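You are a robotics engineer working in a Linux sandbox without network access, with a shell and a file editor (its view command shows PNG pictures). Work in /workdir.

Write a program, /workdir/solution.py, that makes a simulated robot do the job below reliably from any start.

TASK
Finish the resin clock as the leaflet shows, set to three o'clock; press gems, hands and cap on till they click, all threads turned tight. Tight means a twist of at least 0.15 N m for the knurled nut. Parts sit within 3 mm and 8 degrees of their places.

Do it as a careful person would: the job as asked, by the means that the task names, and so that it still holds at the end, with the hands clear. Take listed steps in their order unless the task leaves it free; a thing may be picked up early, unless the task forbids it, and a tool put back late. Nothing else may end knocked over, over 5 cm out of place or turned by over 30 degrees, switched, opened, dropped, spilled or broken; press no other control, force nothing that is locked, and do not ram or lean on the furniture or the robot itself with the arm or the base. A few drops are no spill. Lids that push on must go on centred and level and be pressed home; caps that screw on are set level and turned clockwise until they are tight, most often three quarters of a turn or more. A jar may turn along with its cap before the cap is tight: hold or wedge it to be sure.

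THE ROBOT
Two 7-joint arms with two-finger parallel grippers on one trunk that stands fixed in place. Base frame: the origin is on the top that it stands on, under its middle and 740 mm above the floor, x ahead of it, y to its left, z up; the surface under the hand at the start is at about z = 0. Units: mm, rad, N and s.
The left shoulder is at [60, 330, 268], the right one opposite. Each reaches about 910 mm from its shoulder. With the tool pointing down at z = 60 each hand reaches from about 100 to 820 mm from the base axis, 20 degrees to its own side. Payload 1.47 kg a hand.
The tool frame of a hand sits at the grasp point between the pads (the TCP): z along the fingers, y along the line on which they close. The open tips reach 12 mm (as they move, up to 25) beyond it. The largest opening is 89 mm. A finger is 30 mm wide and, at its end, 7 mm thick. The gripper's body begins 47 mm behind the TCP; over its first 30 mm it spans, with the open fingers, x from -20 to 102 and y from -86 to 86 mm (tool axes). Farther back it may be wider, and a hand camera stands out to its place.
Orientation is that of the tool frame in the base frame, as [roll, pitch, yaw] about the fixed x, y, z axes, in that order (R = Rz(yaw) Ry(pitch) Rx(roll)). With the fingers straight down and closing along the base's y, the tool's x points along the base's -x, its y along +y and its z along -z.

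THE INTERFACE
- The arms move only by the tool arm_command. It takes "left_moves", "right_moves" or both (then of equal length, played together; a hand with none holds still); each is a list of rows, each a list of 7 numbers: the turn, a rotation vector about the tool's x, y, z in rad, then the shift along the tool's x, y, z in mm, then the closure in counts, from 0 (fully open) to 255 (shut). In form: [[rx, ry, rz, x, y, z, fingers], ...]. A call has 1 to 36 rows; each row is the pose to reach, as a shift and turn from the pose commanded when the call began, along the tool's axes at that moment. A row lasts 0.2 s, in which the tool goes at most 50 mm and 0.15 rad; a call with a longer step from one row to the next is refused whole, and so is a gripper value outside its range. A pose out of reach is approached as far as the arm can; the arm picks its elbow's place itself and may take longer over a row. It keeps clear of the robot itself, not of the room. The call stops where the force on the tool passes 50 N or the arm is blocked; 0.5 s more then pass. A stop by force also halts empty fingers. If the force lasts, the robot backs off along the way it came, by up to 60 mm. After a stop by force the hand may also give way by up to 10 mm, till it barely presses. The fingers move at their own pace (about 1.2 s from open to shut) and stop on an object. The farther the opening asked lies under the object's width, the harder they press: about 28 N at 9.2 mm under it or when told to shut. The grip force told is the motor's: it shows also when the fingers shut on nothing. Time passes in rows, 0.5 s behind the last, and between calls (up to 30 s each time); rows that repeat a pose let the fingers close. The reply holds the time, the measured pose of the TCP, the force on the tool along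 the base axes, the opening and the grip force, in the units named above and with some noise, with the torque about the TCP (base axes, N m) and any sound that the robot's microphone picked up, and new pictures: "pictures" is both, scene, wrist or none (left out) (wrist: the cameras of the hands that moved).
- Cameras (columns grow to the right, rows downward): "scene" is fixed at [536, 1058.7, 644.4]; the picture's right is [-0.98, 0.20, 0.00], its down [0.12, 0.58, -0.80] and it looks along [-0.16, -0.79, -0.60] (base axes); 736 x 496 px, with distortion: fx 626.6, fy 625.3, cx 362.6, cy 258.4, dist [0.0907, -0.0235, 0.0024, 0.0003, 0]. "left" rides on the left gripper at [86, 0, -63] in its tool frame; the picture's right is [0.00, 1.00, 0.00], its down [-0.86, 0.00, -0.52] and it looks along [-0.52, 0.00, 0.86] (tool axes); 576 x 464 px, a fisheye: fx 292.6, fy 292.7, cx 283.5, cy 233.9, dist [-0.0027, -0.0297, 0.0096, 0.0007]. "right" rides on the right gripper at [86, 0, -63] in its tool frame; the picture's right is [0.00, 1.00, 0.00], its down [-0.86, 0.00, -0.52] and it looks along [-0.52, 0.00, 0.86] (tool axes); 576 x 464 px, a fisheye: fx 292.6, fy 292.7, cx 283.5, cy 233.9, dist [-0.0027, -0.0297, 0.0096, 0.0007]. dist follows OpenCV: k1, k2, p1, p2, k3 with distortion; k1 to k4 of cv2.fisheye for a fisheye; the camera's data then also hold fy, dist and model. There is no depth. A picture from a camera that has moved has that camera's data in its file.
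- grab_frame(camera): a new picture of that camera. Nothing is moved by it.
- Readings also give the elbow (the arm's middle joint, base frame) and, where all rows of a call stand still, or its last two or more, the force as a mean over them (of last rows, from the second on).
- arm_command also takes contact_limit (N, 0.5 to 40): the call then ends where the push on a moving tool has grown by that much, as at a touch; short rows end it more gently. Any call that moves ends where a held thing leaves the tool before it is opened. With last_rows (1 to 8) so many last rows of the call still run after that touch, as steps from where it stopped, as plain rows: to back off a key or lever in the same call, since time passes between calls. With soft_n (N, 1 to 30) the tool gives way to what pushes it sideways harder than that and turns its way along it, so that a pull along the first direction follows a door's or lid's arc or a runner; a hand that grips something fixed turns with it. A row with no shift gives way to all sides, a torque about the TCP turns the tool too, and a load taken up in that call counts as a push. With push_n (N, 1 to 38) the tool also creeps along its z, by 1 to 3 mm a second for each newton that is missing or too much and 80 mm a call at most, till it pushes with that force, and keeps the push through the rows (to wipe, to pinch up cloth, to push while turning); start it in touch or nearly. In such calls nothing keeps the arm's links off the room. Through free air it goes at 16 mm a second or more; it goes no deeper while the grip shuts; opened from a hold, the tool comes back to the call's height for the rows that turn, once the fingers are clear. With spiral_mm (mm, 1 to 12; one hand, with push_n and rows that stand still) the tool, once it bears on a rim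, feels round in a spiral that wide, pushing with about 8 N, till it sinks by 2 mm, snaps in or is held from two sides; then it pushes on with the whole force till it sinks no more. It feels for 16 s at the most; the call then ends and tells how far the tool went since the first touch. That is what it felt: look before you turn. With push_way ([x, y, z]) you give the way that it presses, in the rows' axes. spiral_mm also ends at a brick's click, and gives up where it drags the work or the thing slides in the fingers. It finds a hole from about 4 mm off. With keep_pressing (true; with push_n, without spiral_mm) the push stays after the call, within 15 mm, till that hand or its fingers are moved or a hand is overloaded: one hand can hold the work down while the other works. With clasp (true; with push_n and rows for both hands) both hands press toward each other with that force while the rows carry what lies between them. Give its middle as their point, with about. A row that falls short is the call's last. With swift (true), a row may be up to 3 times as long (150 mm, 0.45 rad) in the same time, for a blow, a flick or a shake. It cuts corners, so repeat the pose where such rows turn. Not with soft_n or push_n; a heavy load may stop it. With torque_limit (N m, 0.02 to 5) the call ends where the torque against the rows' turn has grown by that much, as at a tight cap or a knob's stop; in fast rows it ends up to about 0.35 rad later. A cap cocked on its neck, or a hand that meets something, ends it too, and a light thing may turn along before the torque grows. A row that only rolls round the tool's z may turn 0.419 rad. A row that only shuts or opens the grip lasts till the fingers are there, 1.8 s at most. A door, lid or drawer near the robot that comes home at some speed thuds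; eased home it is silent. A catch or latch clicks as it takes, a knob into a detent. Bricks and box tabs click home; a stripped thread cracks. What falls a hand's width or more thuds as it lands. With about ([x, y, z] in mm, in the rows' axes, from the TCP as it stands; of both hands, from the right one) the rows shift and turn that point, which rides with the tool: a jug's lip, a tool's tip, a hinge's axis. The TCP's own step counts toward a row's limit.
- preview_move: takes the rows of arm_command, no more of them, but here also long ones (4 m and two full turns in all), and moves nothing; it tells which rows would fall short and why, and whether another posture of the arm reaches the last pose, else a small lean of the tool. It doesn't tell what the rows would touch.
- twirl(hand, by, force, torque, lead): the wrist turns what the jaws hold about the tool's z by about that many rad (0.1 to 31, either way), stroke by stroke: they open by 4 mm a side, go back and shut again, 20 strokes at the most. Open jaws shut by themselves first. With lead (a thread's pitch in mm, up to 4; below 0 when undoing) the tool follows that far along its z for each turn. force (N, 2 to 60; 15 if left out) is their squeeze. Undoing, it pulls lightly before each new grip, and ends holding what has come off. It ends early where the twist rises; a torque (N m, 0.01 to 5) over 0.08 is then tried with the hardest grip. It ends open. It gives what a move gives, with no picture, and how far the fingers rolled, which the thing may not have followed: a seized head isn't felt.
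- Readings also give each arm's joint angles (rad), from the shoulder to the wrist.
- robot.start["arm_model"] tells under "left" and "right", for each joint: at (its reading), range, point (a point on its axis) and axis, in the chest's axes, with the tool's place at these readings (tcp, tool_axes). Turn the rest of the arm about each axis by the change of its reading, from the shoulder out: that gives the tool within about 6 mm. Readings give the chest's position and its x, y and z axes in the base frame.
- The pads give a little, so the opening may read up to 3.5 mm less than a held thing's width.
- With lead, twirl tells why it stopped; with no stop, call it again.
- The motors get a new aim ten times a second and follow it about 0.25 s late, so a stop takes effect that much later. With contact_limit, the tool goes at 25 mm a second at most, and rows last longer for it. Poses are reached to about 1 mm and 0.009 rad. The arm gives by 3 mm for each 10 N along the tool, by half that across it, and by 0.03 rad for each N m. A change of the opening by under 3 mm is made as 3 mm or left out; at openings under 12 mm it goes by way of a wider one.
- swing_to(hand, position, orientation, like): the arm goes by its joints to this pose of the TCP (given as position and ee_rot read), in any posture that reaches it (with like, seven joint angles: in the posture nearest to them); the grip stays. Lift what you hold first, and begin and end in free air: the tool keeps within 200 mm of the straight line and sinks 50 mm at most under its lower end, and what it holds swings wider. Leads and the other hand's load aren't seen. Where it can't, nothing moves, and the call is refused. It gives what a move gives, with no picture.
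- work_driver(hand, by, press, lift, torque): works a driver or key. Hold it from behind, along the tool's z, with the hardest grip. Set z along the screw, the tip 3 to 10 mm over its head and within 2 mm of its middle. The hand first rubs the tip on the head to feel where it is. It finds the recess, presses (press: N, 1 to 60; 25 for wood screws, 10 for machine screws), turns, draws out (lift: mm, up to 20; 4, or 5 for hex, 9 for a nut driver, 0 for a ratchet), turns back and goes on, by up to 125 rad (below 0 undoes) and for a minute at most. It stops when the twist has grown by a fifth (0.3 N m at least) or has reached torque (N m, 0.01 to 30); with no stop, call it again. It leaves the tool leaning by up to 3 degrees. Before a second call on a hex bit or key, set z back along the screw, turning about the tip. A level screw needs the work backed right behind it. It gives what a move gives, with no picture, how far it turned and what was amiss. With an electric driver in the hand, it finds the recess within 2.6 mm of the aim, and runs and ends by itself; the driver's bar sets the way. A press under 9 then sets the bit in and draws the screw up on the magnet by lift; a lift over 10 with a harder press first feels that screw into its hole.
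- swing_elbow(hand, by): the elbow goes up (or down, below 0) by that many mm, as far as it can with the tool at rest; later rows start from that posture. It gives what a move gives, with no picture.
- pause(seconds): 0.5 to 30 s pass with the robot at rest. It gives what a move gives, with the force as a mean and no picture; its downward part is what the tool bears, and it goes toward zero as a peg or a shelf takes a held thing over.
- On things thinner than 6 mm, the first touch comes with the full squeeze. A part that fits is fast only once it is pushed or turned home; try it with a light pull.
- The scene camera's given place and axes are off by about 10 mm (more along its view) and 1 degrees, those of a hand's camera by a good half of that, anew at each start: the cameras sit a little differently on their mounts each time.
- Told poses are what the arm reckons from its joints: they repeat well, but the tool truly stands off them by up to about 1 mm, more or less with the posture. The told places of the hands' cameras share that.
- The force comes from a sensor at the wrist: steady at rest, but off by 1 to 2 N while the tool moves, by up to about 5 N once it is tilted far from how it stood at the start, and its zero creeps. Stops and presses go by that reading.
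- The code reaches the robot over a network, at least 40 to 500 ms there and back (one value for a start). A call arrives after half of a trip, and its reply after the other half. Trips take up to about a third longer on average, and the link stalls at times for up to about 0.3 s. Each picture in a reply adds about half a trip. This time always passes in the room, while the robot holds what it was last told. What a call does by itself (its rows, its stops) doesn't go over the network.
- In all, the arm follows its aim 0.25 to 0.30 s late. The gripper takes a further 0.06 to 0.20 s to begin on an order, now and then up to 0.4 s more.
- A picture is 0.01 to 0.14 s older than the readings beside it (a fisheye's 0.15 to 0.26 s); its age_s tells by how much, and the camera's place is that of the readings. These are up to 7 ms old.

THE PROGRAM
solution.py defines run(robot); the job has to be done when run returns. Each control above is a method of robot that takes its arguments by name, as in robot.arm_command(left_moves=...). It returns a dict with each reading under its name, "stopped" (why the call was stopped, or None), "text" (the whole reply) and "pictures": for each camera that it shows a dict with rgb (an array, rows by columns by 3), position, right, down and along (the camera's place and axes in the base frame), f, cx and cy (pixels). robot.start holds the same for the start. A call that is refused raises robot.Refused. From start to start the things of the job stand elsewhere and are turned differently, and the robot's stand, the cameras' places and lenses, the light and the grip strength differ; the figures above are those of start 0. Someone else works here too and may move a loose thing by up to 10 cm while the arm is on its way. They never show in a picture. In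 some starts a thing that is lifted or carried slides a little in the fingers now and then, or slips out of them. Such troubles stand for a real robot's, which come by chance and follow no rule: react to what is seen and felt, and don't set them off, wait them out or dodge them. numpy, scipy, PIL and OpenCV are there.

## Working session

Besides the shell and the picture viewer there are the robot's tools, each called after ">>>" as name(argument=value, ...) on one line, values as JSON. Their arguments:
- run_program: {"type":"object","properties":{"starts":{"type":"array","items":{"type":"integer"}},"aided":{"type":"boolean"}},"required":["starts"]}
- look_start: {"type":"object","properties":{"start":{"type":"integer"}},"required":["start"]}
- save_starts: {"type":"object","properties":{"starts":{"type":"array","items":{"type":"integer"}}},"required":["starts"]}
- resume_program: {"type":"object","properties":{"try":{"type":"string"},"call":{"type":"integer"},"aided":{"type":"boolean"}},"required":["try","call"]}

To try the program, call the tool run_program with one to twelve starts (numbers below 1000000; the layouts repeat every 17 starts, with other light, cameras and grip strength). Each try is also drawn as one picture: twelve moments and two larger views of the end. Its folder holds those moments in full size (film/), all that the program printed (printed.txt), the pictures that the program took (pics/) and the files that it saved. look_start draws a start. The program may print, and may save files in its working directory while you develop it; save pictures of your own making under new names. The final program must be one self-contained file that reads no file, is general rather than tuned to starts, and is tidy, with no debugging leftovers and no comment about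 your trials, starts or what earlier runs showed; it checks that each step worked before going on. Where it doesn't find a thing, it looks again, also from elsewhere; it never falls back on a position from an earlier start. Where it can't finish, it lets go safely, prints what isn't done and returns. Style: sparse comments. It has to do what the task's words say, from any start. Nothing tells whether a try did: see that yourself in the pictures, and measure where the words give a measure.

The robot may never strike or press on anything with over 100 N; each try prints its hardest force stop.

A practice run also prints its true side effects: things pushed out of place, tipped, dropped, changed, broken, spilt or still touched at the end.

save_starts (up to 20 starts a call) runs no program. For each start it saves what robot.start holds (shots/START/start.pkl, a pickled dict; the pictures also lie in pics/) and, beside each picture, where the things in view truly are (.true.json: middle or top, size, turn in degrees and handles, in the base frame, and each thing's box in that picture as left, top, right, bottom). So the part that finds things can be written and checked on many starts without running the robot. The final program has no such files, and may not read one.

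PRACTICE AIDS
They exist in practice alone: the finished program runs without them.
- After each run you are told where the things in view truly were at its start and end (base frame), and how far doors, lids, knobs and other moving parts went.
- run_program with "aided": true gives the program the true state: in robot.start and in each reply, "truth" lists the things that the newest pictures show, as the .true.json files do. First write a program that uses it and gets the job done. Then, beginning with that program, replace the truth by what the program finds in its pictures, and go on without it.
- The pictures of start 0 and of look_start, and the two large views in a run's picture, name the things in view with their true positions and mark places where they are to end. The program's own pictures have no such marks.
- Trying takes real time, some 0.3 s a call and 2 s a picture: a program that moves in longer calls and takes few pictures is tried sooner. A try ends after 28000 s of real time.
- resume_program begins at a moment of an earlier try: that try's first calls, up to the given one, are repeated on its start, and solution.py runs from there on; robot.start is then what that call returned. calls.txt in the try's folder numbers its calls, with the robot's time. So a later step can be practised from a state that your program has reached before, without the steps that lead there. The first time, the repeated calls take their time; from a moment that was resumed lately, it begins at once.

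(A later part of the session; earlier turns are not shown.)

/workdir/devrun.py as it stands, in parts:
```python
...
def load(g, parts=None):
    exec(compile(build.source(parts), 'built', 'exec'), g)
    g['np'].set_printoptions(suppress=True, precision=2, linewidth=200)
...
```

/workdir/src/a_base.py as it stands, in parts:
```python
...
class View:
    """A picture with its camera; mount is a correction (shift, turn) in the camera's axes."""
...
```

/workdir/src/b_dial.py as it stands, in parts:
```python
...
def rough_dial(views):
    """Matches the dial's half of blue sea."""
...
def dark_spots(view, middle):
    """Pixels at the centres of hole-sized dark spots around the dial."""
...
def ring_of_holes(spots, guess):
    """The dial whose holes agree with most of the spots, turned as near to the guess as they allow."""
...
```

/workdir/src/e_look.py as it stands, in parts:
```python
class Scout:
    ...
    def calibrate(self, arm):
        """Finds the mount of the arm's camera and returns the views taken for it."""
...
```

```bash
cd /workdir; ls; ls src runs; wc -l src/*.py; cat src/a_base.py
```

```text
__pycache__
ba.py
build.py
cam.py
collect.py
dev.py
devrun.py
exp.py
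mont.py
old_base.py
pics
runs
shots
solution.py
src
start0
t1.py
t2.py
truth.pkl
v
x13.npy
runs:
002_start13
003_start13
004_start13
005_start13
006_start12
007_start12
008_start12
009_start12
010_start12
011_start12
012_start12
013_start12
014_start12
015_start12
016_start16
017_start16
018_start16
019_start16
020_start16
021_start0
021_start11
021_start13
021_start2
021_start4
021_start5
021_start6
021_start7

src:
a_base.py
b_dial.py
d_room.py
e_look.py
  290 src/a_base.py
   95 src/b_dial.py
  121 src/d_room.py
   90 src/e_look.py
  596 total
"""Finishes the resin clock as its leaflet shows. Units: mm, rad, N."""
import itertools

import cv2
import numpy as np
from scipy import ndimage
from scipy.optimize import least_squares, minimize
from scipy.spatial.distance import cdist
from scipy.spatial.transform import Rotation

UP = np.array([0.0, 0.0, 1.0])
TOOL_DOWN = np.diag([-1.0, 1.0, -1.0])
SIDE = {'left': 1, 'right': -1}
SHOULDER = {'left': np.array([60.0, 330.0, 0.0]), 'right': np.array([60.0, -330.0, 0.0])}
SHOULDER_Z = 268.0
CAMERA = np.array([86.0, 0.0, -88.0])  # in the tool's axes, from between the fingertips
TIP = 25.0  # from the TCP to the fingertips
OPEN, SHUT = 89.0, 0.0
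CARRY = 110.0

DIAL_Z, DIAL_R, HOLE_R = 32.0, 118.0, 95.0
HOLDER_Z, SPINDLE_TOP = 15.0, 76.0


class Trouble(Exception):
    pass


def norm(v):
    return np.linalg.norm(v, axis=-1)


def unit(v):
    return v / norm(v)[..., None]


def apart(a, b):
    return norm(np.asarray(a)[..., :2] - np.asarray(b)[..., :2])


def wrap(angle, period=2 * np.pi):
    return (angle + period / 2) % period - period / 2


def ramp(x, low, high):
    return np.clip((x - low) / (high - low), 0, 1)


def turn(vector):
    return cv2.Rodrigues(np.asarray(vector, float))[0]


def heading(angle):
    return np.array([np.cos(angle), np.sin(angle), 0.0])


def bearing(v):
    return float(np.arctan2(v[1], v[0]))


def at_height(p, z):
    return np.array([p[0], p[1], z], float)


def around(count):
    return np.arange(count) * 2 * np.pi / count


def attitude(yaw, tilt=0.0):
    """Turned to yaw, then tipped so that the top leans toward yaw."""
    return turn(UP * yaw) @ turn([0, tilt, 0])


def tool(yaw, lean=0.0):
    """Fingers down with the camera looking toward yaw; a positive lean takes the camera higher."""
    return attitude(yaw, lean) @ TOOL_DOWN


def split(R):
    """Yaw and remaining tilt (a rotation vector) of a tool orientation."""
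    _, _, z, w = Rotation.from_matrix(R @ TOOL_DOWN).as_quat()
    yaw = wrap(2 * np.arctan2(z, w))
    return yaw, Rotation.from_matrix(tool(yaw).T @ R).as_rotvec()


class Frame:
    """A place on the table with axes as on the leaflet: right, up (toward yaw) and height."""

    def __init__(self, x, y, yaw):
        self.centre, self.yaw = np.array([x, y, 0.0]), yaw
        self.axes = np.array([heading(yaw - np.pi / 2), heading(yaw), UP])

    def local(self, points):
        return (points - self.centre) @ self.axes.T

    def point(self, right, up, z):
        return self.centre + np.stack(np.broadcast_arrays(right, up, z), -1) @ self.axes

    def toward(self, hour):
        return self.yaw - hour * np.pi / 6

    def holes(self):
        return self.point(HOLE_R * np.sin(around(12)), HOLE_R * np.cos(around(12)), DIAL_Z)


class View:
    """A picture with its camera; mount is a correction (shift, turn) in the camera's axes."""

    def __init__(self, picture, mount=None, gap=OPEN):
        self.picture, self.rgb, self.gap = picture, picture['rgb'], gap
        u, _, vt = np.linalg.svd(np.array([picture['right'], picture['down'], picture['along']], float).T)
        self.R, self.p = u @ vt, np.array(picture['position'], float)
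        if mount is not None:
            self.p, self.R = self.p + self.R @ mount[:3], self.R @ turn(mount[3:])
        self.focal = np.array([picture['f'], picture['fy']])
        self.centre = np.array([picture['cx'], picture['cy']])
        self.k = np.array(picture['dist'], float)
        self.fisheye = picture['model'] == 'fisheye'

    def stretch(self, angle):
        s = angle * angle
        return 1 + s * (self.k[0] + s * (self.k[1] + s * (self.k[2] + s * self.k[3])))

    def project(self, points):
        q = (np.asarray(points, float) - self.p) @ self.R
        r = np.hypot(q[..., 0], q[..., 1]) + 1e-9
        angle = np.minimum(np.arctan2(r, q[..., 2]), 1.45)
        if self.fisheye:
            spread = angle * self.stretch(angle)
        else:
            t = np.tan(np.minimum(angle, 1.0))
            spread = t * (1 + self.k[0] * t ** 2 + self.k[1] * t ** 4)
        return self.centre + self.focal * q[..., :2] * (spread / r)[..., None]

    def hit(self, pixels, z):
        q = (np.asarray(pixels, float) - self.centre) / self.focal
        angle = r = norm(q) + 1e-9
        for _ in range(10):
            angle = r / self.stretch(angle)
        ray = np.concatenate([q * (np.sin(angle) / r)[..., None], np.cos(angle)[..., None]], -1) @ self.R.T
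        return self.p + ray * ((z - self.p[2]) / np.minimum(ray[..., 2], -1e-3))[..., None]

    def sample(self, points, image=None):
        where = self.project(points).astype(np.float32)
        return cv2.remap(self.rgb if image is None else image, where[..., 0], where[..., 1], cv2.INTER_LINEAR)

    def shows(self, points):
        """Whether points are in the picture, clear of the lens's rim and of the gripper."""
        pixels = self.project(points)
        inside = np.all((pixels > 2) & (pixels < np.array(self.rgb.shape[1::-1]) - 3), -1)
        if not self.fisheye:
            return inside
        u, v = np.moveaxis((pixels - self.centre) / self.focal, -1, 0)
        past_fingers = (v < 0.09 + 0.08 * ramp(self.gap, 50, OPEN)) | (np.abs(u) < 0.0038 * self.gap)
        return inside & (np.hypot(u, v) < 0.97) & (v < 0.6) & past_fingers


class Arm:
    """One arm; poses are (tip, R), with the tip between the fingertips."""

    def __init__(self, rig, side):
        self.rig, self.side, self.shoulder = rig, side, SHOULDER[side]
        self.opening = OPEN
        self.mount = None

    def read(self, name):
        return np.array(self.rig.reply[f'{self.side}_{name}'], float)

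    @property
    def R(self):
        return Rotation.from_euler('xyz', self.read('ee_rot')).as_matrix()

    @property
    def tip(self):
        return self.read('position') + self.R[:, 2] * TIP

    @property
    def gap(self):
        return float(self.read('finger_gap'))

    def counts(self):
        return 255 if self.opening <= SHUT else float(np.clip((89.3 - self.opening) / 0.35, 0, 255))

    def twist(self, tip, yaw):
        """The last joint's share of a yaw, zero in the middle of its range."""
        return wrap(yaw - bearing(tip - self.shoulder) - np.pi)

    def wrist(self, tip, R):
        """Where the last joint but one stands, off the tool's axis toward the shoulder."""
        on_axis = tip - 272 * R[:, 2]
        inward = at_height(self.shoulder, SHOULDER_Z) - on_axis
        return on_axis + 76 * unit(inward - (inward @ R[:, 2]) * R[:, 2])

    def span(self, tip, R):
        return norm(self.wrist(tip, R) - at_height(self.shoulder, SHOULDER_Z))

    def strain(self, tip, R):
        """A penalty for poses near the ends of the arm's range."""
        return (max(self.span(tip, R) - 610, 0) + 0.5 * max(200 - apart(tip - 272 * R[:, 2], self.shoulder), 0)
                + 30 * max(abs(self.twist(tip, split(R)[0])) - 2.5, 0))

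    def spheres(self):
        """Spheres that wrap the arm's links as they stand."""
        sideways = heading(np.pi / 2 - SIDE[self.side] * self.read('joint angles')[0])
        root = at_height(self.shoulder, SHOULDER_Z)
        joints = [root, root + 62 * sideways, self.read('elbow'), self.wrist(self.tip, self.R), self.tip]
        return np.array([[*p, 62] for a, b in zip(joints, joints[1:]) for p in np.linspace(a, b, 5)])

    def route(self, stops, step=45.0):
        """Poses in small steps through the stops, turning the way the wrist has room for."""
        tip, (yaw, tilt) = self.tip, split(self.R)
        joint = SIDE[self.side] * self.read('joint angles')[6]
        twist = joint + wrap(self.twist(tip, yaw) - joint)
        poses = []
        for goal, R in stops:
            goal_yaw, goal_tilt = split(R)
            sweep = wrap(bearing(goal - self.shoulder) - bearing(tip - self.shoulder))
            change = wrap(goal_yaw - yaw)
            if abs(twist + change - sweep) > max(np.pi, abs(twist) + 0.15):
                change -= 2 * np.pi * np.sign(twist + change - sweep)
            turning = abs(change) + norm(goal_tilt - tilt)
            count = int(np.ceil(max(1, (norm(goal - tip) + TIP * turning) / step, turning / 0.13)))
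            for s in np.arange(1, count + 1) / count:
                poses.append((tip + s * (goal - tip), tool(yaw + s * change) @ turn(tilt + s * (goal_tilt - tilt))))
            tip, yaw, tilt, twist = goal, yaw + change, goal_tilt, twist + change - sweep
        return poses

    def rows(self, poses):
        p0, R0 = self.read('position'), self.R
        rows, spin = [], np.zeros(3)
        for tip, R in poses:
            short = Rotation.from_matrix(R0.T @ R).as_rotvec()
            spin = min((short + k * 2 * np.pi * short / (norm(short) + 1e-9) for k in (0, -1, 1)), key=lambda v: norm(v - spin))
            rows.append([*spin.tolist(), *(R0.T @ (tip - R[:, 2] * TIP - p0)).tolist(), self.counts()])
        return rows

    def reaches(self, poses):
        """Whether the arm could follow the poses; nothing moves."""
        sparse = poses[::-1][::len(poses) // 34 + 1][::-1]
        try:
            reply = self.rig.robot.preview_move(**{f'{self.side}_moves': self.rows(sparse)})
        except self.rig.robot.Refused:
            return False
        return 'would fall short' not in reply['text']

    def command(self, rows, look=False, **options):
        reply = self.rig.call('arm_command', **{f'{self.side}_moves': rows},
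                              pictures='wrist' if look else 'none', **options)
        return View(reply['pictures'][self.side], self.mount, self.gap) if look else None

    def follow(self, poses, **options):
        """Runs the poses and tells whether the last one was reached without a stop."""
        while poses:
            poses = self.route(poses[:1]) + poses[1:]
            self.command(self.rows(poses[:22]), **options)
            poses = poses[22:]
            if self.rig.reply['stopped'] or 'out of reach' in self.rig.reply['text']:
                return False
        return True

    def move(self, tip, R, step=45.0, **options):
        return self.follow(self.route([(tip, R)], step), **options)

    def settle(self, tip, R, within=0.6):
        for _ in range(5):
            if apart(self.tip, tip) < within and norm(self.tip - tip) < 1.5 and np.linalg.norm(self.R - R) < 0.025:
                break
            self.move(tip, R, step=20)

    def stay(self, rows=1, **options):
        return self.command([[0.0] * 6 + [self.counts()]] * rows, **options)

    def grip(self, opening):
        self.opening = opening
        self.stay()

    def look(self):
        return self.stay(look=True)


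class Rig:
    def __init__(self, robot):
        self.robot, self.reply = robot, robot.start
        self.arms = [Arm(self, side) for side in SIDE]
        self.clicked = False

    def call(self, name, **arguments):
        self.reply = getattr(self.robot, name)(**arguments)
        self.clicked |= any(word in str(self.reply.get('heard', '')) for word in ('snap', 'click'))
        return self.reply
```

```bash
cd /workdir; cat src/b_dial.py; cat src/d_room.py
```

```text
def plane(middle, half, step, z):
    """Points of a level square; rows run along x and columns along y."""
    s = np.arange(-half, half + step / 2, step)
    x, y = np.meshgrid(middle[0] + s, middle[1] + s, indexing='ij')
    return np.stack([x, y, np.full_like(x, z)], -1)


def match(views, points, quality, pattern, size, yaws):
    """The frame in which a pattern (right, up -> weight) best fits a quality of the colours at the points."""
    votes, weights = np.zeros(points.shape[:2]), np.zeros(points.shape[:2])
    for view in views:
        steep = (view.p[2] - points[..., 2]) / norm(points - view.p)
        weight = view.shows(points) * ramp(steep, 0.3, 0.9) ** 2
        votes += weight * quality(view, points)
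        weights += weight
    seen = (votes / (weights + 0.02)).astype(np.float32)
    patch = plane([0, 0], size, norm(points[0, 1] - points[0, 0]), 0)
    best, frame = 0.3, None
    for yaw in yaws:
        kernel = pattern(*np.moveaxis(Frame(0, 0, yaw).local(patch), -1, 0)[:2])
        score = cv2.filter2D(seen, -1, kernel / kernel.clip(0).sum(), borderType=cv2.BORDER_CONSTANT)
        cell = np.unravel_index(score.argmax(), score.shape)
        if score[cell] > best:
            best, frame = score[cell], Frame(*points[cell][:2], yaw)
    return frame


def rough_dial(views):
    """Matches the dial's half of blue sea."""
    def blue(view, points):
        rgb = view.sample(points, cv2.GaussianBlur(view.rgb, (0, 0), 1.2)).astype(float)
        return ramp((rgb[..., 2] - rgb[..., 0]) / (rgb.max(-1) + 10), 0.1, 0.25)

    def sea(right, up):
        radius = np.hypot(right, up)
        return np.where((radius < DIAL_R) & (up < 9), 1.0, -0.7 * (radius < 150))

    return match(views, plane([400, 0], 700, 5.0, DIAL_Z), blue, sea, 150, around(72))


def dark_spots(view, middle):
    """Pixels at the centres of hole-sized dark spots around the dial."""
    step = 0.5
    points = plane(middle, 150, step, DIAL_Z)
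    level = view.sample(points, view.rgb.max(-1)).astype(np.float32)
    ground = cv2.morphologyEx(cv2.GaussianBlur(level, (0, 0), 1.5), cv2.MORPH_CLOSE, np.ones((25, 25), np.uint8))
    labels, _ = ndimage.label(cv2.GaussianBlur(level, (0, 0), 1) < 0.55 * ground)
    spots = []
    for i, box in enumerate(ndimage.find_objects(labels), 1):
        blob = points[box][labels[box] == i]
        if 12 < len(blob) * step ** 2 < 60 and np.ptp(blob, axis=0).max() < 10 and view.shows(blob).all():
            spots.append(view.project(blob.mean(0)))
    return np.array(spots).reshape(-1, 2)


def ring_of_holes(spots, guess):
    """The dial whose holes agree with most of the spots, turned as near to the guess as they allow."""
    best, dial = 5, None
    for a, b in itertools.permutations(spots, 2):
        chord = norm(b - a)
        if 40 < chord < 140:
            middle = (a + b) / 2 + np.cross(UP, b - a) / chord * np.sqrt(HOLE_R ** 2 - chord ** 2 / 4)
            trial = Frame(*middle[:2], guess.yaw + wrap(bearing(a - middle) - guess.yaw, np.pi / 6))
            score = ramp(norm(trial.holes()[:, None] - spots).min(1), 12, 4).sum()
            if score > best:
                best, dial = score, trial
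    return dial


def calibrate(views, guess):
    """The camera's mount and the dial's frame from views of the holes, or None if they disagree."""
    sightings = []
    for view in views:
        pixels = dark_spots(view, guess.centre)
        spots = view.hit(pixels, DIAL_Z)
        dial = ring_of_holes(spots, guess)
        if dial:
            misses = norm(dial.holes()[:, None] - spots)
            hours = np.flatnonzero(misses.min(1) < 10)
            sightings.append((view.picture, hours, pixels[misses.argmin(1)[hours]]))
    if len(sightings) < 4:
        return None

    def errors(x):
        holes = Frame(*x[6:]).holes()
        return np.concatenate([(View(picture, x[:6]).project(holes[hours]) - pixels).ravel()
                               for picture, hours, pixels in sightings] + [x[:3] / 40, x[3:6] / 0.08])

    x = np.r_[np.zeros(6), guess.centre[:2], guess.yaw]
    for loss, scale in (('soft_l1', 5.0), ('cauchy', 0.7)):
        fit = least_squares(errors, x, loss=loss, f_scale=scale, x_scale=[1, 1, 1, 0.005, 0.005, 0.005, 1, 1, 0.01])
        x = fit.x
    return (x[:6], Frame(*x[6:])) if np.median(np.abs(fit.fun)) < 0.8 else None


def box(q, low, high):
    """Signed distance from a box."""
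    d = np.maximum(np.asarray(low) - q, q - np.asarray(high))
    return norm(np.maximum(d, 0)) + np.minimum(d.max(-1), 0)


def post(points, middle, radius, low, high):
    """Signed distance from an upright cylinder."""
    return box(np.stack([apart(points, middle), points[..., 2]], -1), [-radius, low], [radius, high])


def hand_spheres(opening):
    """Spheres (x, y, z, radius) that wrap the gripper, in the tool's axes from between the fingertips."""
    half = opening / 2
    finger = [(x, half + 3.5, z, 3.5) for x in (-12, -4, 4, 12) for z in (-3.5, -10)]
    finger += [(x, half + 7, z, 7) for x in (-9, 0, 9) for z in (-18, -31)]
    finger += [(0, half + 18, -50, 13), (0, 48 + 0.6 * half, -68, 11)]
    body = [(0, 27, z, 30) for z in (-98, -130, -162)]
    middle = [(92, 0, -108, 24), (58, 0, -133, 12), (-42, 0, -118, 22), (-42, 0, -135, 22)]
    middle += [(0, 0, z, 46) for z in (-200, -245, -290)]
    return np.array([(x, s * y, z, r) for x, y, z, r in finger + body for s in (1, -1)] + middle, float)


class Room:
    """What the hands have to keep clear of."""

    def __init__(self, arms, dial):
        self.arms, self.dial, self.holder, self.leaflet = arms, dial, None, None
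        self.parts = []

    def fixtures(self, points):
        """Distance from everything but the table, the loose parts and the arms' links."""
        q = self.dial.local(points)
        sheet = self.leaflet.local(points) if self.leaflet else q - [20, 150, 0]
        width = 215 if self.leaflet else 250
        distances = [
            box(q, [-127, -127, -50], [127, 127, 20]), post(points, self.dial.centre, DIAL_R, -50, DIAL_Z),
            post(points, self.dial.centre, 4, 0, SPINDLE_TOP),
            np.maximum(box(sheet, [-width, -50, -50], [width, 220, 275]), 0.5 * sheet[..., 2] - 0.866 * sheet[..., 1]),
            400 - q[..., 1], box(q, [-900, 305, -50], [900, 500, 130]), box(q, [455, 215, -50], [900, 500, 60]),
            post(points, [0, 0], 50, -50, 70), box(points, [-100, -27, 70], [72, 27, 108]),
            post(points, [-5, -3], 20, 0, 900)]
        for shoulder in SHOULDER.values():
            distances += [post(points, shoulder, 64, -50, 12), post(points, shoulder, 48, 0, 320)]
        if self.holder:
            distances.append(box(self.holder.local(points), [-96, -71, -50], [96, 71, HOLDER_Z]))
        return np.min(distances, 0)

    def distance(self, arm, points, skip=None):
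        spheres = np.vstack([part.spheres() for part in self.parts if part is not skip]
                            + [other.spheres() for other in self.arms if other is not arm])
        gaps = (cdist(points.reshape(-1, 3), spheres[:, :3]) - spheres[:, 3]).min(1)
        return np.minimum(self.fixtures(points), gaps.reshape(points.shape[:-1]))

    def clearance(self, arm, poses, opening, skip=None):
        """Per pose, the room left around the fingers and around the rest of the hand and wrist."""
        spheres = hand_spheres(opening)
        points = np.array([np.vstack([tip + spheres[:, :3] @ R.T, arm.wrist(tip, R)]) for tip, R in poses])
        radii, fingers = np.r_[spheres[:, 3], 70], np.r_[spheres[:, 2] > -40, False]
        room = self.distance(arm, points, skip) - radii
        return room[:, fingers].min(1), np.minimum(room, points[..., 2] - radii)[:, ~fingers].min(1)

    def path(self, arm, tip, R, skip=None):
        """Poses that lift the hand, take it round the furniture and lower it to a pose."""
        def ends(tip, R):
            rise = max(CARRY - tip[2], 0)
            slanted = [tip - rise * R[:, 2] / max(-R[2, 2], 0.7)] if rise and R[2, 2] > -0.995 else []
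            return [tip + rise * UP] + slanted

        def swung(via, angle, R):
            return via, turn(UP * (bearing(via - arm.shoulder) - angle)) @ R

        def trial(leave, vias, enter):
            poses = arm.route([(leave, arm.R), *vias, (enter, R), (tip, R)])
            tips = np.array([p for p, _ in poses])
            room = np.minimum.reduce([*self.clearance(arm, poses, max(arm.opening, 20), skip),
                                      apart(tips, arm.shoulder) - 200, [660 - arm.span(*pose) for pose in poses]])
            cost = np.sum(np.maximum(30 - room, 0) ** 2) / 30 + len(poses)
            return cost, room[tips[:, 2] > CARRY - 1].min(initial=99), poses

        leave, enter = min(itertools.product(ends(arm.tip, arm.R), ends(tip, R)), key=lambda e: trial(e[0], [], e[1])[0])
        trials = [trial(leave, [], enter)]
        if trials[0][1] < 30:
            height = max(leave[2], enter[2])
            start, end = wrap(bearing(leave - arm.shoulder)), wrap(bearing(enter - arm.shoulder))
            arc = [at_height(arm.shoulder + 320 * heading(a), height) for a in (start, (start + end) / 2, end)]
            inward = [self.dial.point(np.clip(self.dial.local(p)[0], -400, 400), 0, height) for p in (leave, enter)]
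            for via in arc + inward + [np.array([250, 0, height]), at_height(self.dial.centre, height)]:
                trials.append(trial(leave, [swung(via, start, arm.R), swung(via, end, R)], enter))
            trials.append(trial(leave, [swung(arc[0], start, arm.R), swung(arc[1], start, arm.R),
                                        swung(arc[1], end, R), swung(arc[2], end, R)], enter))
        return min(trials, key=lambda t: t[0])[2]

    def ranked(self, arm, poses, scores, skip=None, tries=12):
        """Indices of the best poses that the arm can get to, best first."""
        scores = np.array(scores, float) - [arm.strain(*pose) for pose in poses]
        for _ in range(tries):
            i = int(np.argmax(scores))
            if scores[i] < -60:
                return
            tip, R = poses[i]
            if arm.reaches(self.path(arm, tip, R, skip)):
                yield i
            scores -= [12 * ramp(norm(R[:, 2] - S[:, 2]) + norm(tip - p) / 500, 0.25, 0)
                       * (1 + ramp(R[:, 0] @ S[:, 0], 0.5, 1)) for p, S in poses]
            scores[i] = -np.inf

    def vantages(self, arm, point, distance, unlike=(), skip=None):
        """Poses that point the fingers at a place from a distance, and how good each is to look from."""
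        grid = list(itertools.product(around(16), (0.0, 0.25, -0.25, 0.5)))
        poses = [(point - distance * tool(yaw, lean)[:, 2], tool(yaw, lean)) for yaw, lean in grid]
        room = np.minimum(*self.clearance(arm, poses, OPEN, skip))
        sights = np.array([tip + R @ CAMERA - point for tip, R in poses])
        blocked = self.fixtures(point + sights * np.linspace(0.25, 1, 12)[:, None, None]).min(0)
        scores = np.where(room > 4, np.minimum(room, 30), -np.inf) + np.minimum(blocked - 20, 0)
        scores -= [25 * abs(lean) + 2 * abs(wrap(yaw - split(arm.R)[0])) for yaw, lean in grid]
        for view in unlike:
            scores -= 35 * ramp(norm(unit(sights) - unit(view.p - point)), min(0.75, 130 / distance), 0.1)
        return poses, scores
```

```bash
cd /workdir; cat src/e_look.py; cat collect.py; cat build.py devrun.py dev.py mont.py
```

```text
class Scout:
    """Moves the hands through free air and keeps track of where things are."""

    def __init__(self, rig):
        self.rig, self.room, self.working = rig, None, None
        self.parked, self.dials = set(), {}

    def go(self, arm, tip, R, skip=None):
        """Travels to a pose and tells whether the hand got there."""
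        for _ in range(2):
            if arm.follow(self.room.path(arm, tip, R, skip)):
                return True
            if self.rig.reply['stopped']:
                break
            self.rig.call('swing_elbow', hand=arm.side, by=200)
        return norm(arm.tip - tip) < 4 and np.linalg.norm(arm.R - R) < 0.1

    def go_best(self, arm, poses, scores, skip=None):
        """Travels to the best pose that can be reached and returns its index, or None."""
        return next((i for i in self.room.ranked(arm, poses, scores, skip) if self.go(arm, *poses[i], skip)), None)

    def park(self, arm):
        if arm in self.parked:
            return
        dial, poses, scores = self.room.dial, [], []
        for radius, angle in itertools.product((290, 380), np.radians(np.arange(-140, 141, 10))):
            tip = at_height(arm.shoulder + radius * heading(angle), 320)
            right, up, _ = dial.local(tip)
            if abs(right) < 880 and -620 < up < 240:
                poses.append((tip, tool(angle + np.pi + 1.5 * SIDE[arm.side])))
                scores.append(min(apart(tip, dial.centre), 1.5 * apart(tip, [0, 0])) / 20)
        if self.go_best(arm, poses, scores) is None:
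            raise Trouble(f'no place to rest the {arm.side} hand')
        self.rig.call('swing_elbow', hand=arm.side, by=200)
        self.parked.add(arm)

    def use(self, arm):
        for other in self.rig.arms:
            if other is not arm:
                self.park(other)
        self.parked.discard(arm)
        self.working = arm

    def look_at(self, arm, point, distance, unlike=(), skip=None):
        poses, scores = self.room.vantages(arm, point, distance, unlike, skip)
        return None if self.go_best(arm, poses, scores, skip) is None else arm.look()

    def find_dial(self):
        views = [View(picture) for picture in self.rig.robot.start['pictures'].values()]
        dial = rough_dial(views)
        for arm in self.rig.arms:
            arm.move(at_height(arm.tip, 320), arm.R)
        for arm, swing in itertools.product(self.rig.arms, (0.0, 1.5, -1.5)):
            if dial is None:
                arm.move(np.array([300, 200 * SIDE[arm.side], 320]), tool(np.pi + swing))
                views.append(arm.look())
                dial = rough_dial(views)
        if dial is None:
            raise Trouble('the dial was not found')
        self.room = Room(self.rig.arms, dial)
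        self.rig.arms.sort(key=lambda arm: apart(arm.shoulder, dial.centre))

    def calibrate(self, arm):
        """Finds the mount of the arm's camera and returns the views taken for it."""
        dial, views = self.room.dial, []
        out = bearing(dial.centre - arm.shoulder)
        middle = arm.shoulder + np.clip(apart(dial.centre, arm.shoulder), 300, 580) * heading(out)
        for twists, heights in (((2.3, 2.3, 0.8, -0.8, -2.3), (280, 130, 130, 130, 130)), ((-1.5, 0, 1.5), (190, 95, 190))):
            for twist, height in zip(twists, heights):
                self.go(arm, at_height(middle, height), tool(out + np.pi + twist * SIDE[arm.side]))
                views.append(arm.look())
            result = calibrate(views, dial)
            if result:
                arm.mount, self.dials[arm] = result
                self.room.dial = self.dials[self.rig.arms[0]]
                return [View(view.picture, arm.mount) for view in views]
        raise Trouble(f'the {arm.side} camera could not be calibrated')

    def stations(self, arm, places):
        points = [self.room.dial.point(right, up, 0) for right, up in places]
        mine = [p for p in points if arm is min(self.rig.arms, key=lambda a: abs(apart(a.shoulder, p) - 430))]
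        views = []
        for point in sorted(mine, key=lambda p: wrap(bearing(p - arm.shoulder))):
            pair = []
            for _ in range(2):
                pair += filter(None, [self.look_at(arm, point, 230, pair)])
            views += pair
        return views
import sys; sys.path.insert(0, '/workdir')
import devrun, time, pickle
devrun.load(globals(), 'abde')
class Blob:
    def __init__(s, t): s.t = t; s.p = np.array(t['centre'])
    def spheres(s): return np.array([[*s.p, 11]])
def run(robot):
    rig = Rig(robot); devrun.trace(rig)
    truth = {}
    oc = rig.call
    def call(name, **a):
        r = oc(name, **a)
        for t in r.get('truth') or []: 
            if 'holder' in t['name'] or 'face' in t['name']: data.setdefault('other', {})[t['name']] = t
            elif any(k in t['name'] for k in ('gem', 'hand', 'nut', 'cap', 'rosette')): truth.setdefault((t['name'], tuple(np.round(np.array(t['centre']) / 4))), t)
        return r
    rig.call = call
    sc = Scout(rig); data = {'survey': [], 'close': []}
    t0 = time.time()
    sc.find_dial()
    for arm in rig.arms:
        sc.use(arm); 0 and print('parked', [(a.tip.round(), a.read('joint angles')) for a in rig.arms if a is not arm])
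        vs = sc.calibrate(arm)
        vs += sc.stations(arm, [(-340, -140), (-320, 130), (0, -200), (330, -140), (330, 120)])
        data['survey'] += [(v.picture, arm.mount) for v in vs]
        print(arm.side, arm.mount, sc.dials[arm].centre, len(vs), round(time.time() - t0), rig.reply['t'])
    data['dials'] = {a.side: (d.centre, d.yaw) for a, d in sc.dials.items()}
    data['mounts'] = {a.side: a.mount for a in rig.arms}
    data['truth'] = list(truth.values())
    room = sc.room
    room.parts = [Blob(t) for t in truth.values()]
    todo = list(room.parts)
    print(len(todo), 'parts')
    for arm in (rig.arms[0], rig.arms[0], rig.arms[1]):
        new = [Blob(t) for t in truth.values() if all(t is not b.t for b in room.parts)]
        room.parts += new; todo += new
        if not todo: continue
        sc.use(arm)
        for part in sorted(todo, key=lambda b: bearing(b.p - arm.shoulder)):
            grid = list(itertools.product(around(24), (0, .2, -.2, .4, -.4)))
            poses = [(at_height(part.p, 10.5), tool(*g)) for g in grid]
            f, b = room.clearance(arm, poses, 30, part)
            scores = np.where(np.minimum(f, b) > 0, np.minimum(f, 8) * 2 + np.minimum(b, 25), -np.inf) - [40 * abs(l) for _, l in grid]
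            n = [0]; orr = arm.reaches
            def cnt(p): n[0] += 1; return orr(p)
            arm.reaches = cnt
            i = next(room.ranked(arm, poses, scores, part), None)
            arm.reaches = orr
            if i is None or n[0] > 1 or grid[i][1]: print(arm.side, part.t['name'], part.p[:2], round(apart(part.p, arm.shoulder)), 'previews', n[0], None if i is None else (np.round(grid[i], 2), f[i].round(), b[i].round()))
            if i is None: continue
            vs = []
            for k in range(2):
                v = sc.look_at(arm, at_height(part.p, 8), 55, vs, part)
                if v is None: print('no view', part.t['name'], part.p)
                else: vs.append(v); data['close'].append((part.t, v.picture, arm.mount, rig.reply['truth']))
            todo.remove(part)
    print('left over', [(b.t['name'], b.p) for b in todo], round(time.time() - t0))
    data['all'] = list(truth.values())
    pickle.dump(data, open('data.pkl', 'wb'))
import sys, glob
def source(parts=None):
    return ''.join(open(f).read() for f in sorted(glob.glob('/workdir/src/[a-h]_*.py')) if parts is None or f.split('/')[-1][0] in parts)
if __name__ == '__main__':
    open('/workdir/solution.py', 'w').write(source())
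import sys, time, pickle
sys.path.insert(0, '/workdir')
import build
def load(g, parts=None):
    exec(compile(build.source(parts), 'built', 'exec'), g)
    g['np'].set_printoptions(suppress=True, precision=2, linewidth=200)
def trace(rig, everything=False):
    oc = rig.call
    def call(name, **a):
        r = oc(name, **a)
        for arm in rig.arms:
            h = arm.side
            if h + '_moves' in a or a.get('hand') == h:
                o = {k: v for k, v in a.items() if k not in ('left_moves', 'right_moves', 'pictures', 'hand')}
                extra = [l[:130] for l in r['text'].split('\n') if l.startswith(('heard', 'stopped')) or 'reach' in l or 'went since' in l]
                if name == 'swing_elbow': extra = []
                if everything or extra: print(f"   {r['t']:.0f}", h[0], o or '', arm.tip.round(1), 'F', arm.read('wrist_force'), 'g', arm.gap, *extra)
        return r
    rig.call = call
import numpy as np
def brief(r, h, tag=''):
    skip = ('chest', 'elbow', 'joint', 'ee_rot', 'wrist_force')
    other = 'right' if h == 'left' else 'left'
    print(tag, ' | '.join(l.replace(h + '_', '').replace('wrist_','').replace('finger_','') for l in r['text'].split('\n') if not any(k in l.split(':')[0] for k in skip) and not l.startswith(other + '_')).replace('the commanded pose now lies on the row\'s line, as far along as the tool got','').replace('the force on the tool changed by as much as was asked','touch'))
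import json, cv2, glob, pickle
def pic(f):
    f=f.replace('.png','')
    d=json.load(open(f+'.json')); d['rgb']=cv2.imread(f+'.png')[...,::-1].copy(); return d
import cv2,numpy as np,sys
def mont(files,out,cols=3,scale=1.0,crop=None):
    ims=[]
    for f in files:
        im=cv2.imread(f) if isinstance(f,str) else f
        if crop: im=im[crop[1]:crop[3],crop[0]:crop[2]]
        im=cv2.resize(im,None,fx=scale,fy=scale,interpolation=cv2.INTER_CUBIC)
        if isinstance(f,str): cv2.putText(im,f.split('/')[-1][:-4],(5,18),0,.6,(0,255,255),1)
        ims.append(im)
    h=max(i.shape[0] for i in ims); w=max(i.shape[1] for i in ims)
    ims=[cv2.copyMakeBorder(i,0,h-i.shape[0],0,w-i.shape[1],0) for i in ims]
    while len(ims)%cols: ims.append(np.zeros_like(ims[0]))
    cv2.imwrite(out,np.vstack([np.hstack(ims[i:i+cols]) for i in range(0,len(ims),cols)]))
if __name__=='__main__':
    crop=None if sys.argv[4]=='-' else [int(x) for x in sys.argv[4].split(',')]
    mont(sys.argv[5:],sys.argv[1],int(sys.argv[2]),float(sys.argv[3]),crop)
```

```bash
cd /workdir; ls runs/021_start2 runs/021_start2/pics runs/021_start7/pics; cat runs/021_start2/printed.txt; cat runs/021_start7/printed.txt;  cat runs/021_start4/printed.txt; python3 mont.py v/c2.png 4 0.7 - runs/021_start2/pics/*right.png
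```

```text
runs/021_start2:
calls.txt
film
film.png
pics
printed.txt
solution.py

runs/021_start2/pics:
000_left.json
000_left.png
000_right.json
000_right.png
000_scene.json
000_scene.png
012_right.json
012_right.png
014_right.json
014_right.png
017_right.json
017_right.png
019_right.json
019_right.png
022_right.json
022_right.png
025_right.json
025_right.png
027_right.json
027_right.png
030_right.json
030_right.png

runs/021_start7/pics:
000_left.json
000_left.png
000_right.json
000_right.png
000_scene.json
000_scene.png
010_left.json
010_left.png
012_left.json
012_left.png
015_left.json
015_left.png
017_left.json
017_left.png
020_left.json
020_left.png
023_left.json
023_left.png
025_left.json
025_left.png
028_left.json
028_left.png
Traceback (most recent call last):
  File "solution.py", line 23, in run
    vs = sc.calibrate(arm)
  File "built", line 585, in calibrate
<run_path>.Trouble: the right camera could not be calibrated
Traceback (most recent call last):
  File "solution.py", line 23, in run
    vs = sc.calibrate(arm)
  File "built", line 585, in calibrate
<run_path>.Trouble: the left camera could not be calibrated
right [ 4.92  3.33 -4.45  0.01 -0.01  0.01] [ 374.14 -148.62    0.  ] 11 68 100.4
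   115 l  [204.3 527.7 322.4] F [-1.3  0.   1. ] g 88.7 stopped in row 13 (left hand): the force on the tool passed its limit at 63 N (the readings are from after the stop); the commande
left [  0.89   4.23 -11.43  -0.01  -0.     0.01] [ 374.36 -148.38    0.  ] 9 113 167.9
16 parts
   173 l  [340.2 359.6 305.2] F [-0.6  0.   0.6] g 88.7 stopped in row 19 (left hand): the force on the tool passed its limit at 61 N (the readings are from after the stop); the commande
right minute hand [ 569. -161.] 536 previews 1 (array([3.14, 0.2 ]), np.float64(3.0), np.float64(17.0))
right black gem [ 238. -258.] 192 previews 1 (array([1.05, 0.2 ]), np.float64(23.0), np.float64(34.0))
right black gem [453.   7.] 518 previews 0 None
right orange gem [133. 160.] 495 previews 2 (array([ 3.4, -0.2]), np.float64(22.0), np.float64(39.0))
right red gem [ 84. -31.] 300 previews 2 (array([ 2.62, -0.2 ]), np.float64(18.0), np.float64(4.0))
right green gem [ 95. 203.] 534 previews 2 (array([ 2.09, -0.2 ]), np.float64(29.0), np.float64(42.0))
right purple gem [ 59. -78.] 252 previews 1 (array([ 2.36, -0.2 ]), np.float64(18.0), np.float64(20.0))
right purple gem [ 41. 134.] 464 previews 1 (array([0.26, 0.2 ]), np.float64(49.0), np.float64(31.0))
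right black gem [453.   7.] 518 previews 0 None
left black gem [453.   7.] 509 previews 0 None
left over [('black gem', array([453.,   7.,  11.]))] 307
```

View /workdir/v/c2.png

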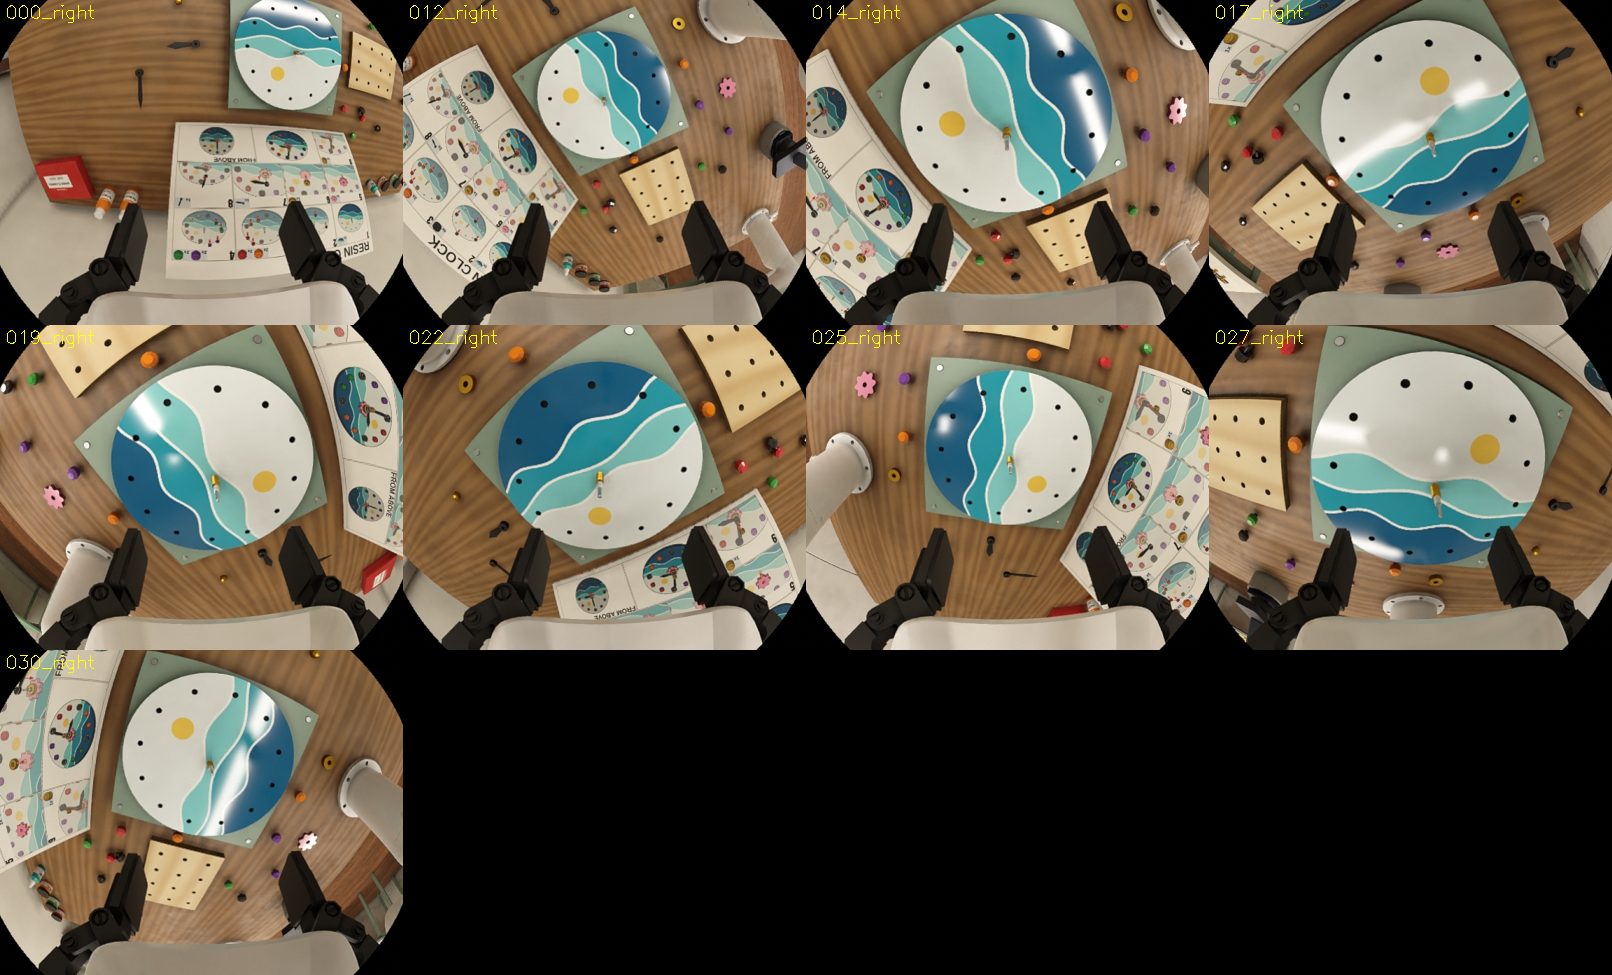

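```bash
cd /workdir; cat > t1.py <<'E'
import devrun, glob, dev, pickle
devrun.load(globals(),'abde')
for run,side in (('021_start2','right'),('021_start7','left')):
    vs=[View(dev.pic(f)) for f in sorted(glob.glob(f'runs/{run}/pics/000_*.png'))]
    g=rough_dial(vs); print(g.centre,np.degrees(g.yaw))
    vs=[View(dev.pic(f)) for f in sorted(glob.glob(f'runs/{run}/pics/0[1-9]*_{side}.png'))]
    for v in vs:
        px=dark_spots(v,g.centre); sp=v.hit(px,DIAL_Z); d=ring_of_holes(sp,g)
        print(len(px), d and (d.centre,np.degrees(d.yaw)))
    print(calibrate(vs[:5],g))
T=pickle.load(open('truth.pkl','rb')); print(type(T)); 
for s in (2,7): print([ (t['name'],t.get('centre'),t.get('yaw', t.get('turn'))) for t in T[s] if 'clock' in t['name'] or 'face' in t['name']])
E
python3 t1.py
```

```text
[ 360. -255.    0.] 0.0
12 (array([ 349.18, -260.08,    0.  ]), np.float64(0.9344078646296762))
17 None
15 None
16 None
13 None
12 (array([ 374.27, -275.9 ,    0.  ]), np.float64(0.8772588064110682))
18 None
15 (array([ 344.22, -267.47,    0.  ]), np.float64(1.2075316441510697))
None
[415. 190.   0.] 315.0
15 (array([414.69, 199.  ,   0.  ]), np.float64(314.434454461798))
15 None
13 None
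14 None
16 None
20 (array([415.05, 181.44,   0.  ]), np.float64(314.14509717948346))
12 None
16 (array([419.71, 199.07,   0.  ]), np.float64(314.09532160643784))
None
<class 'dict'>
[]
[]
```

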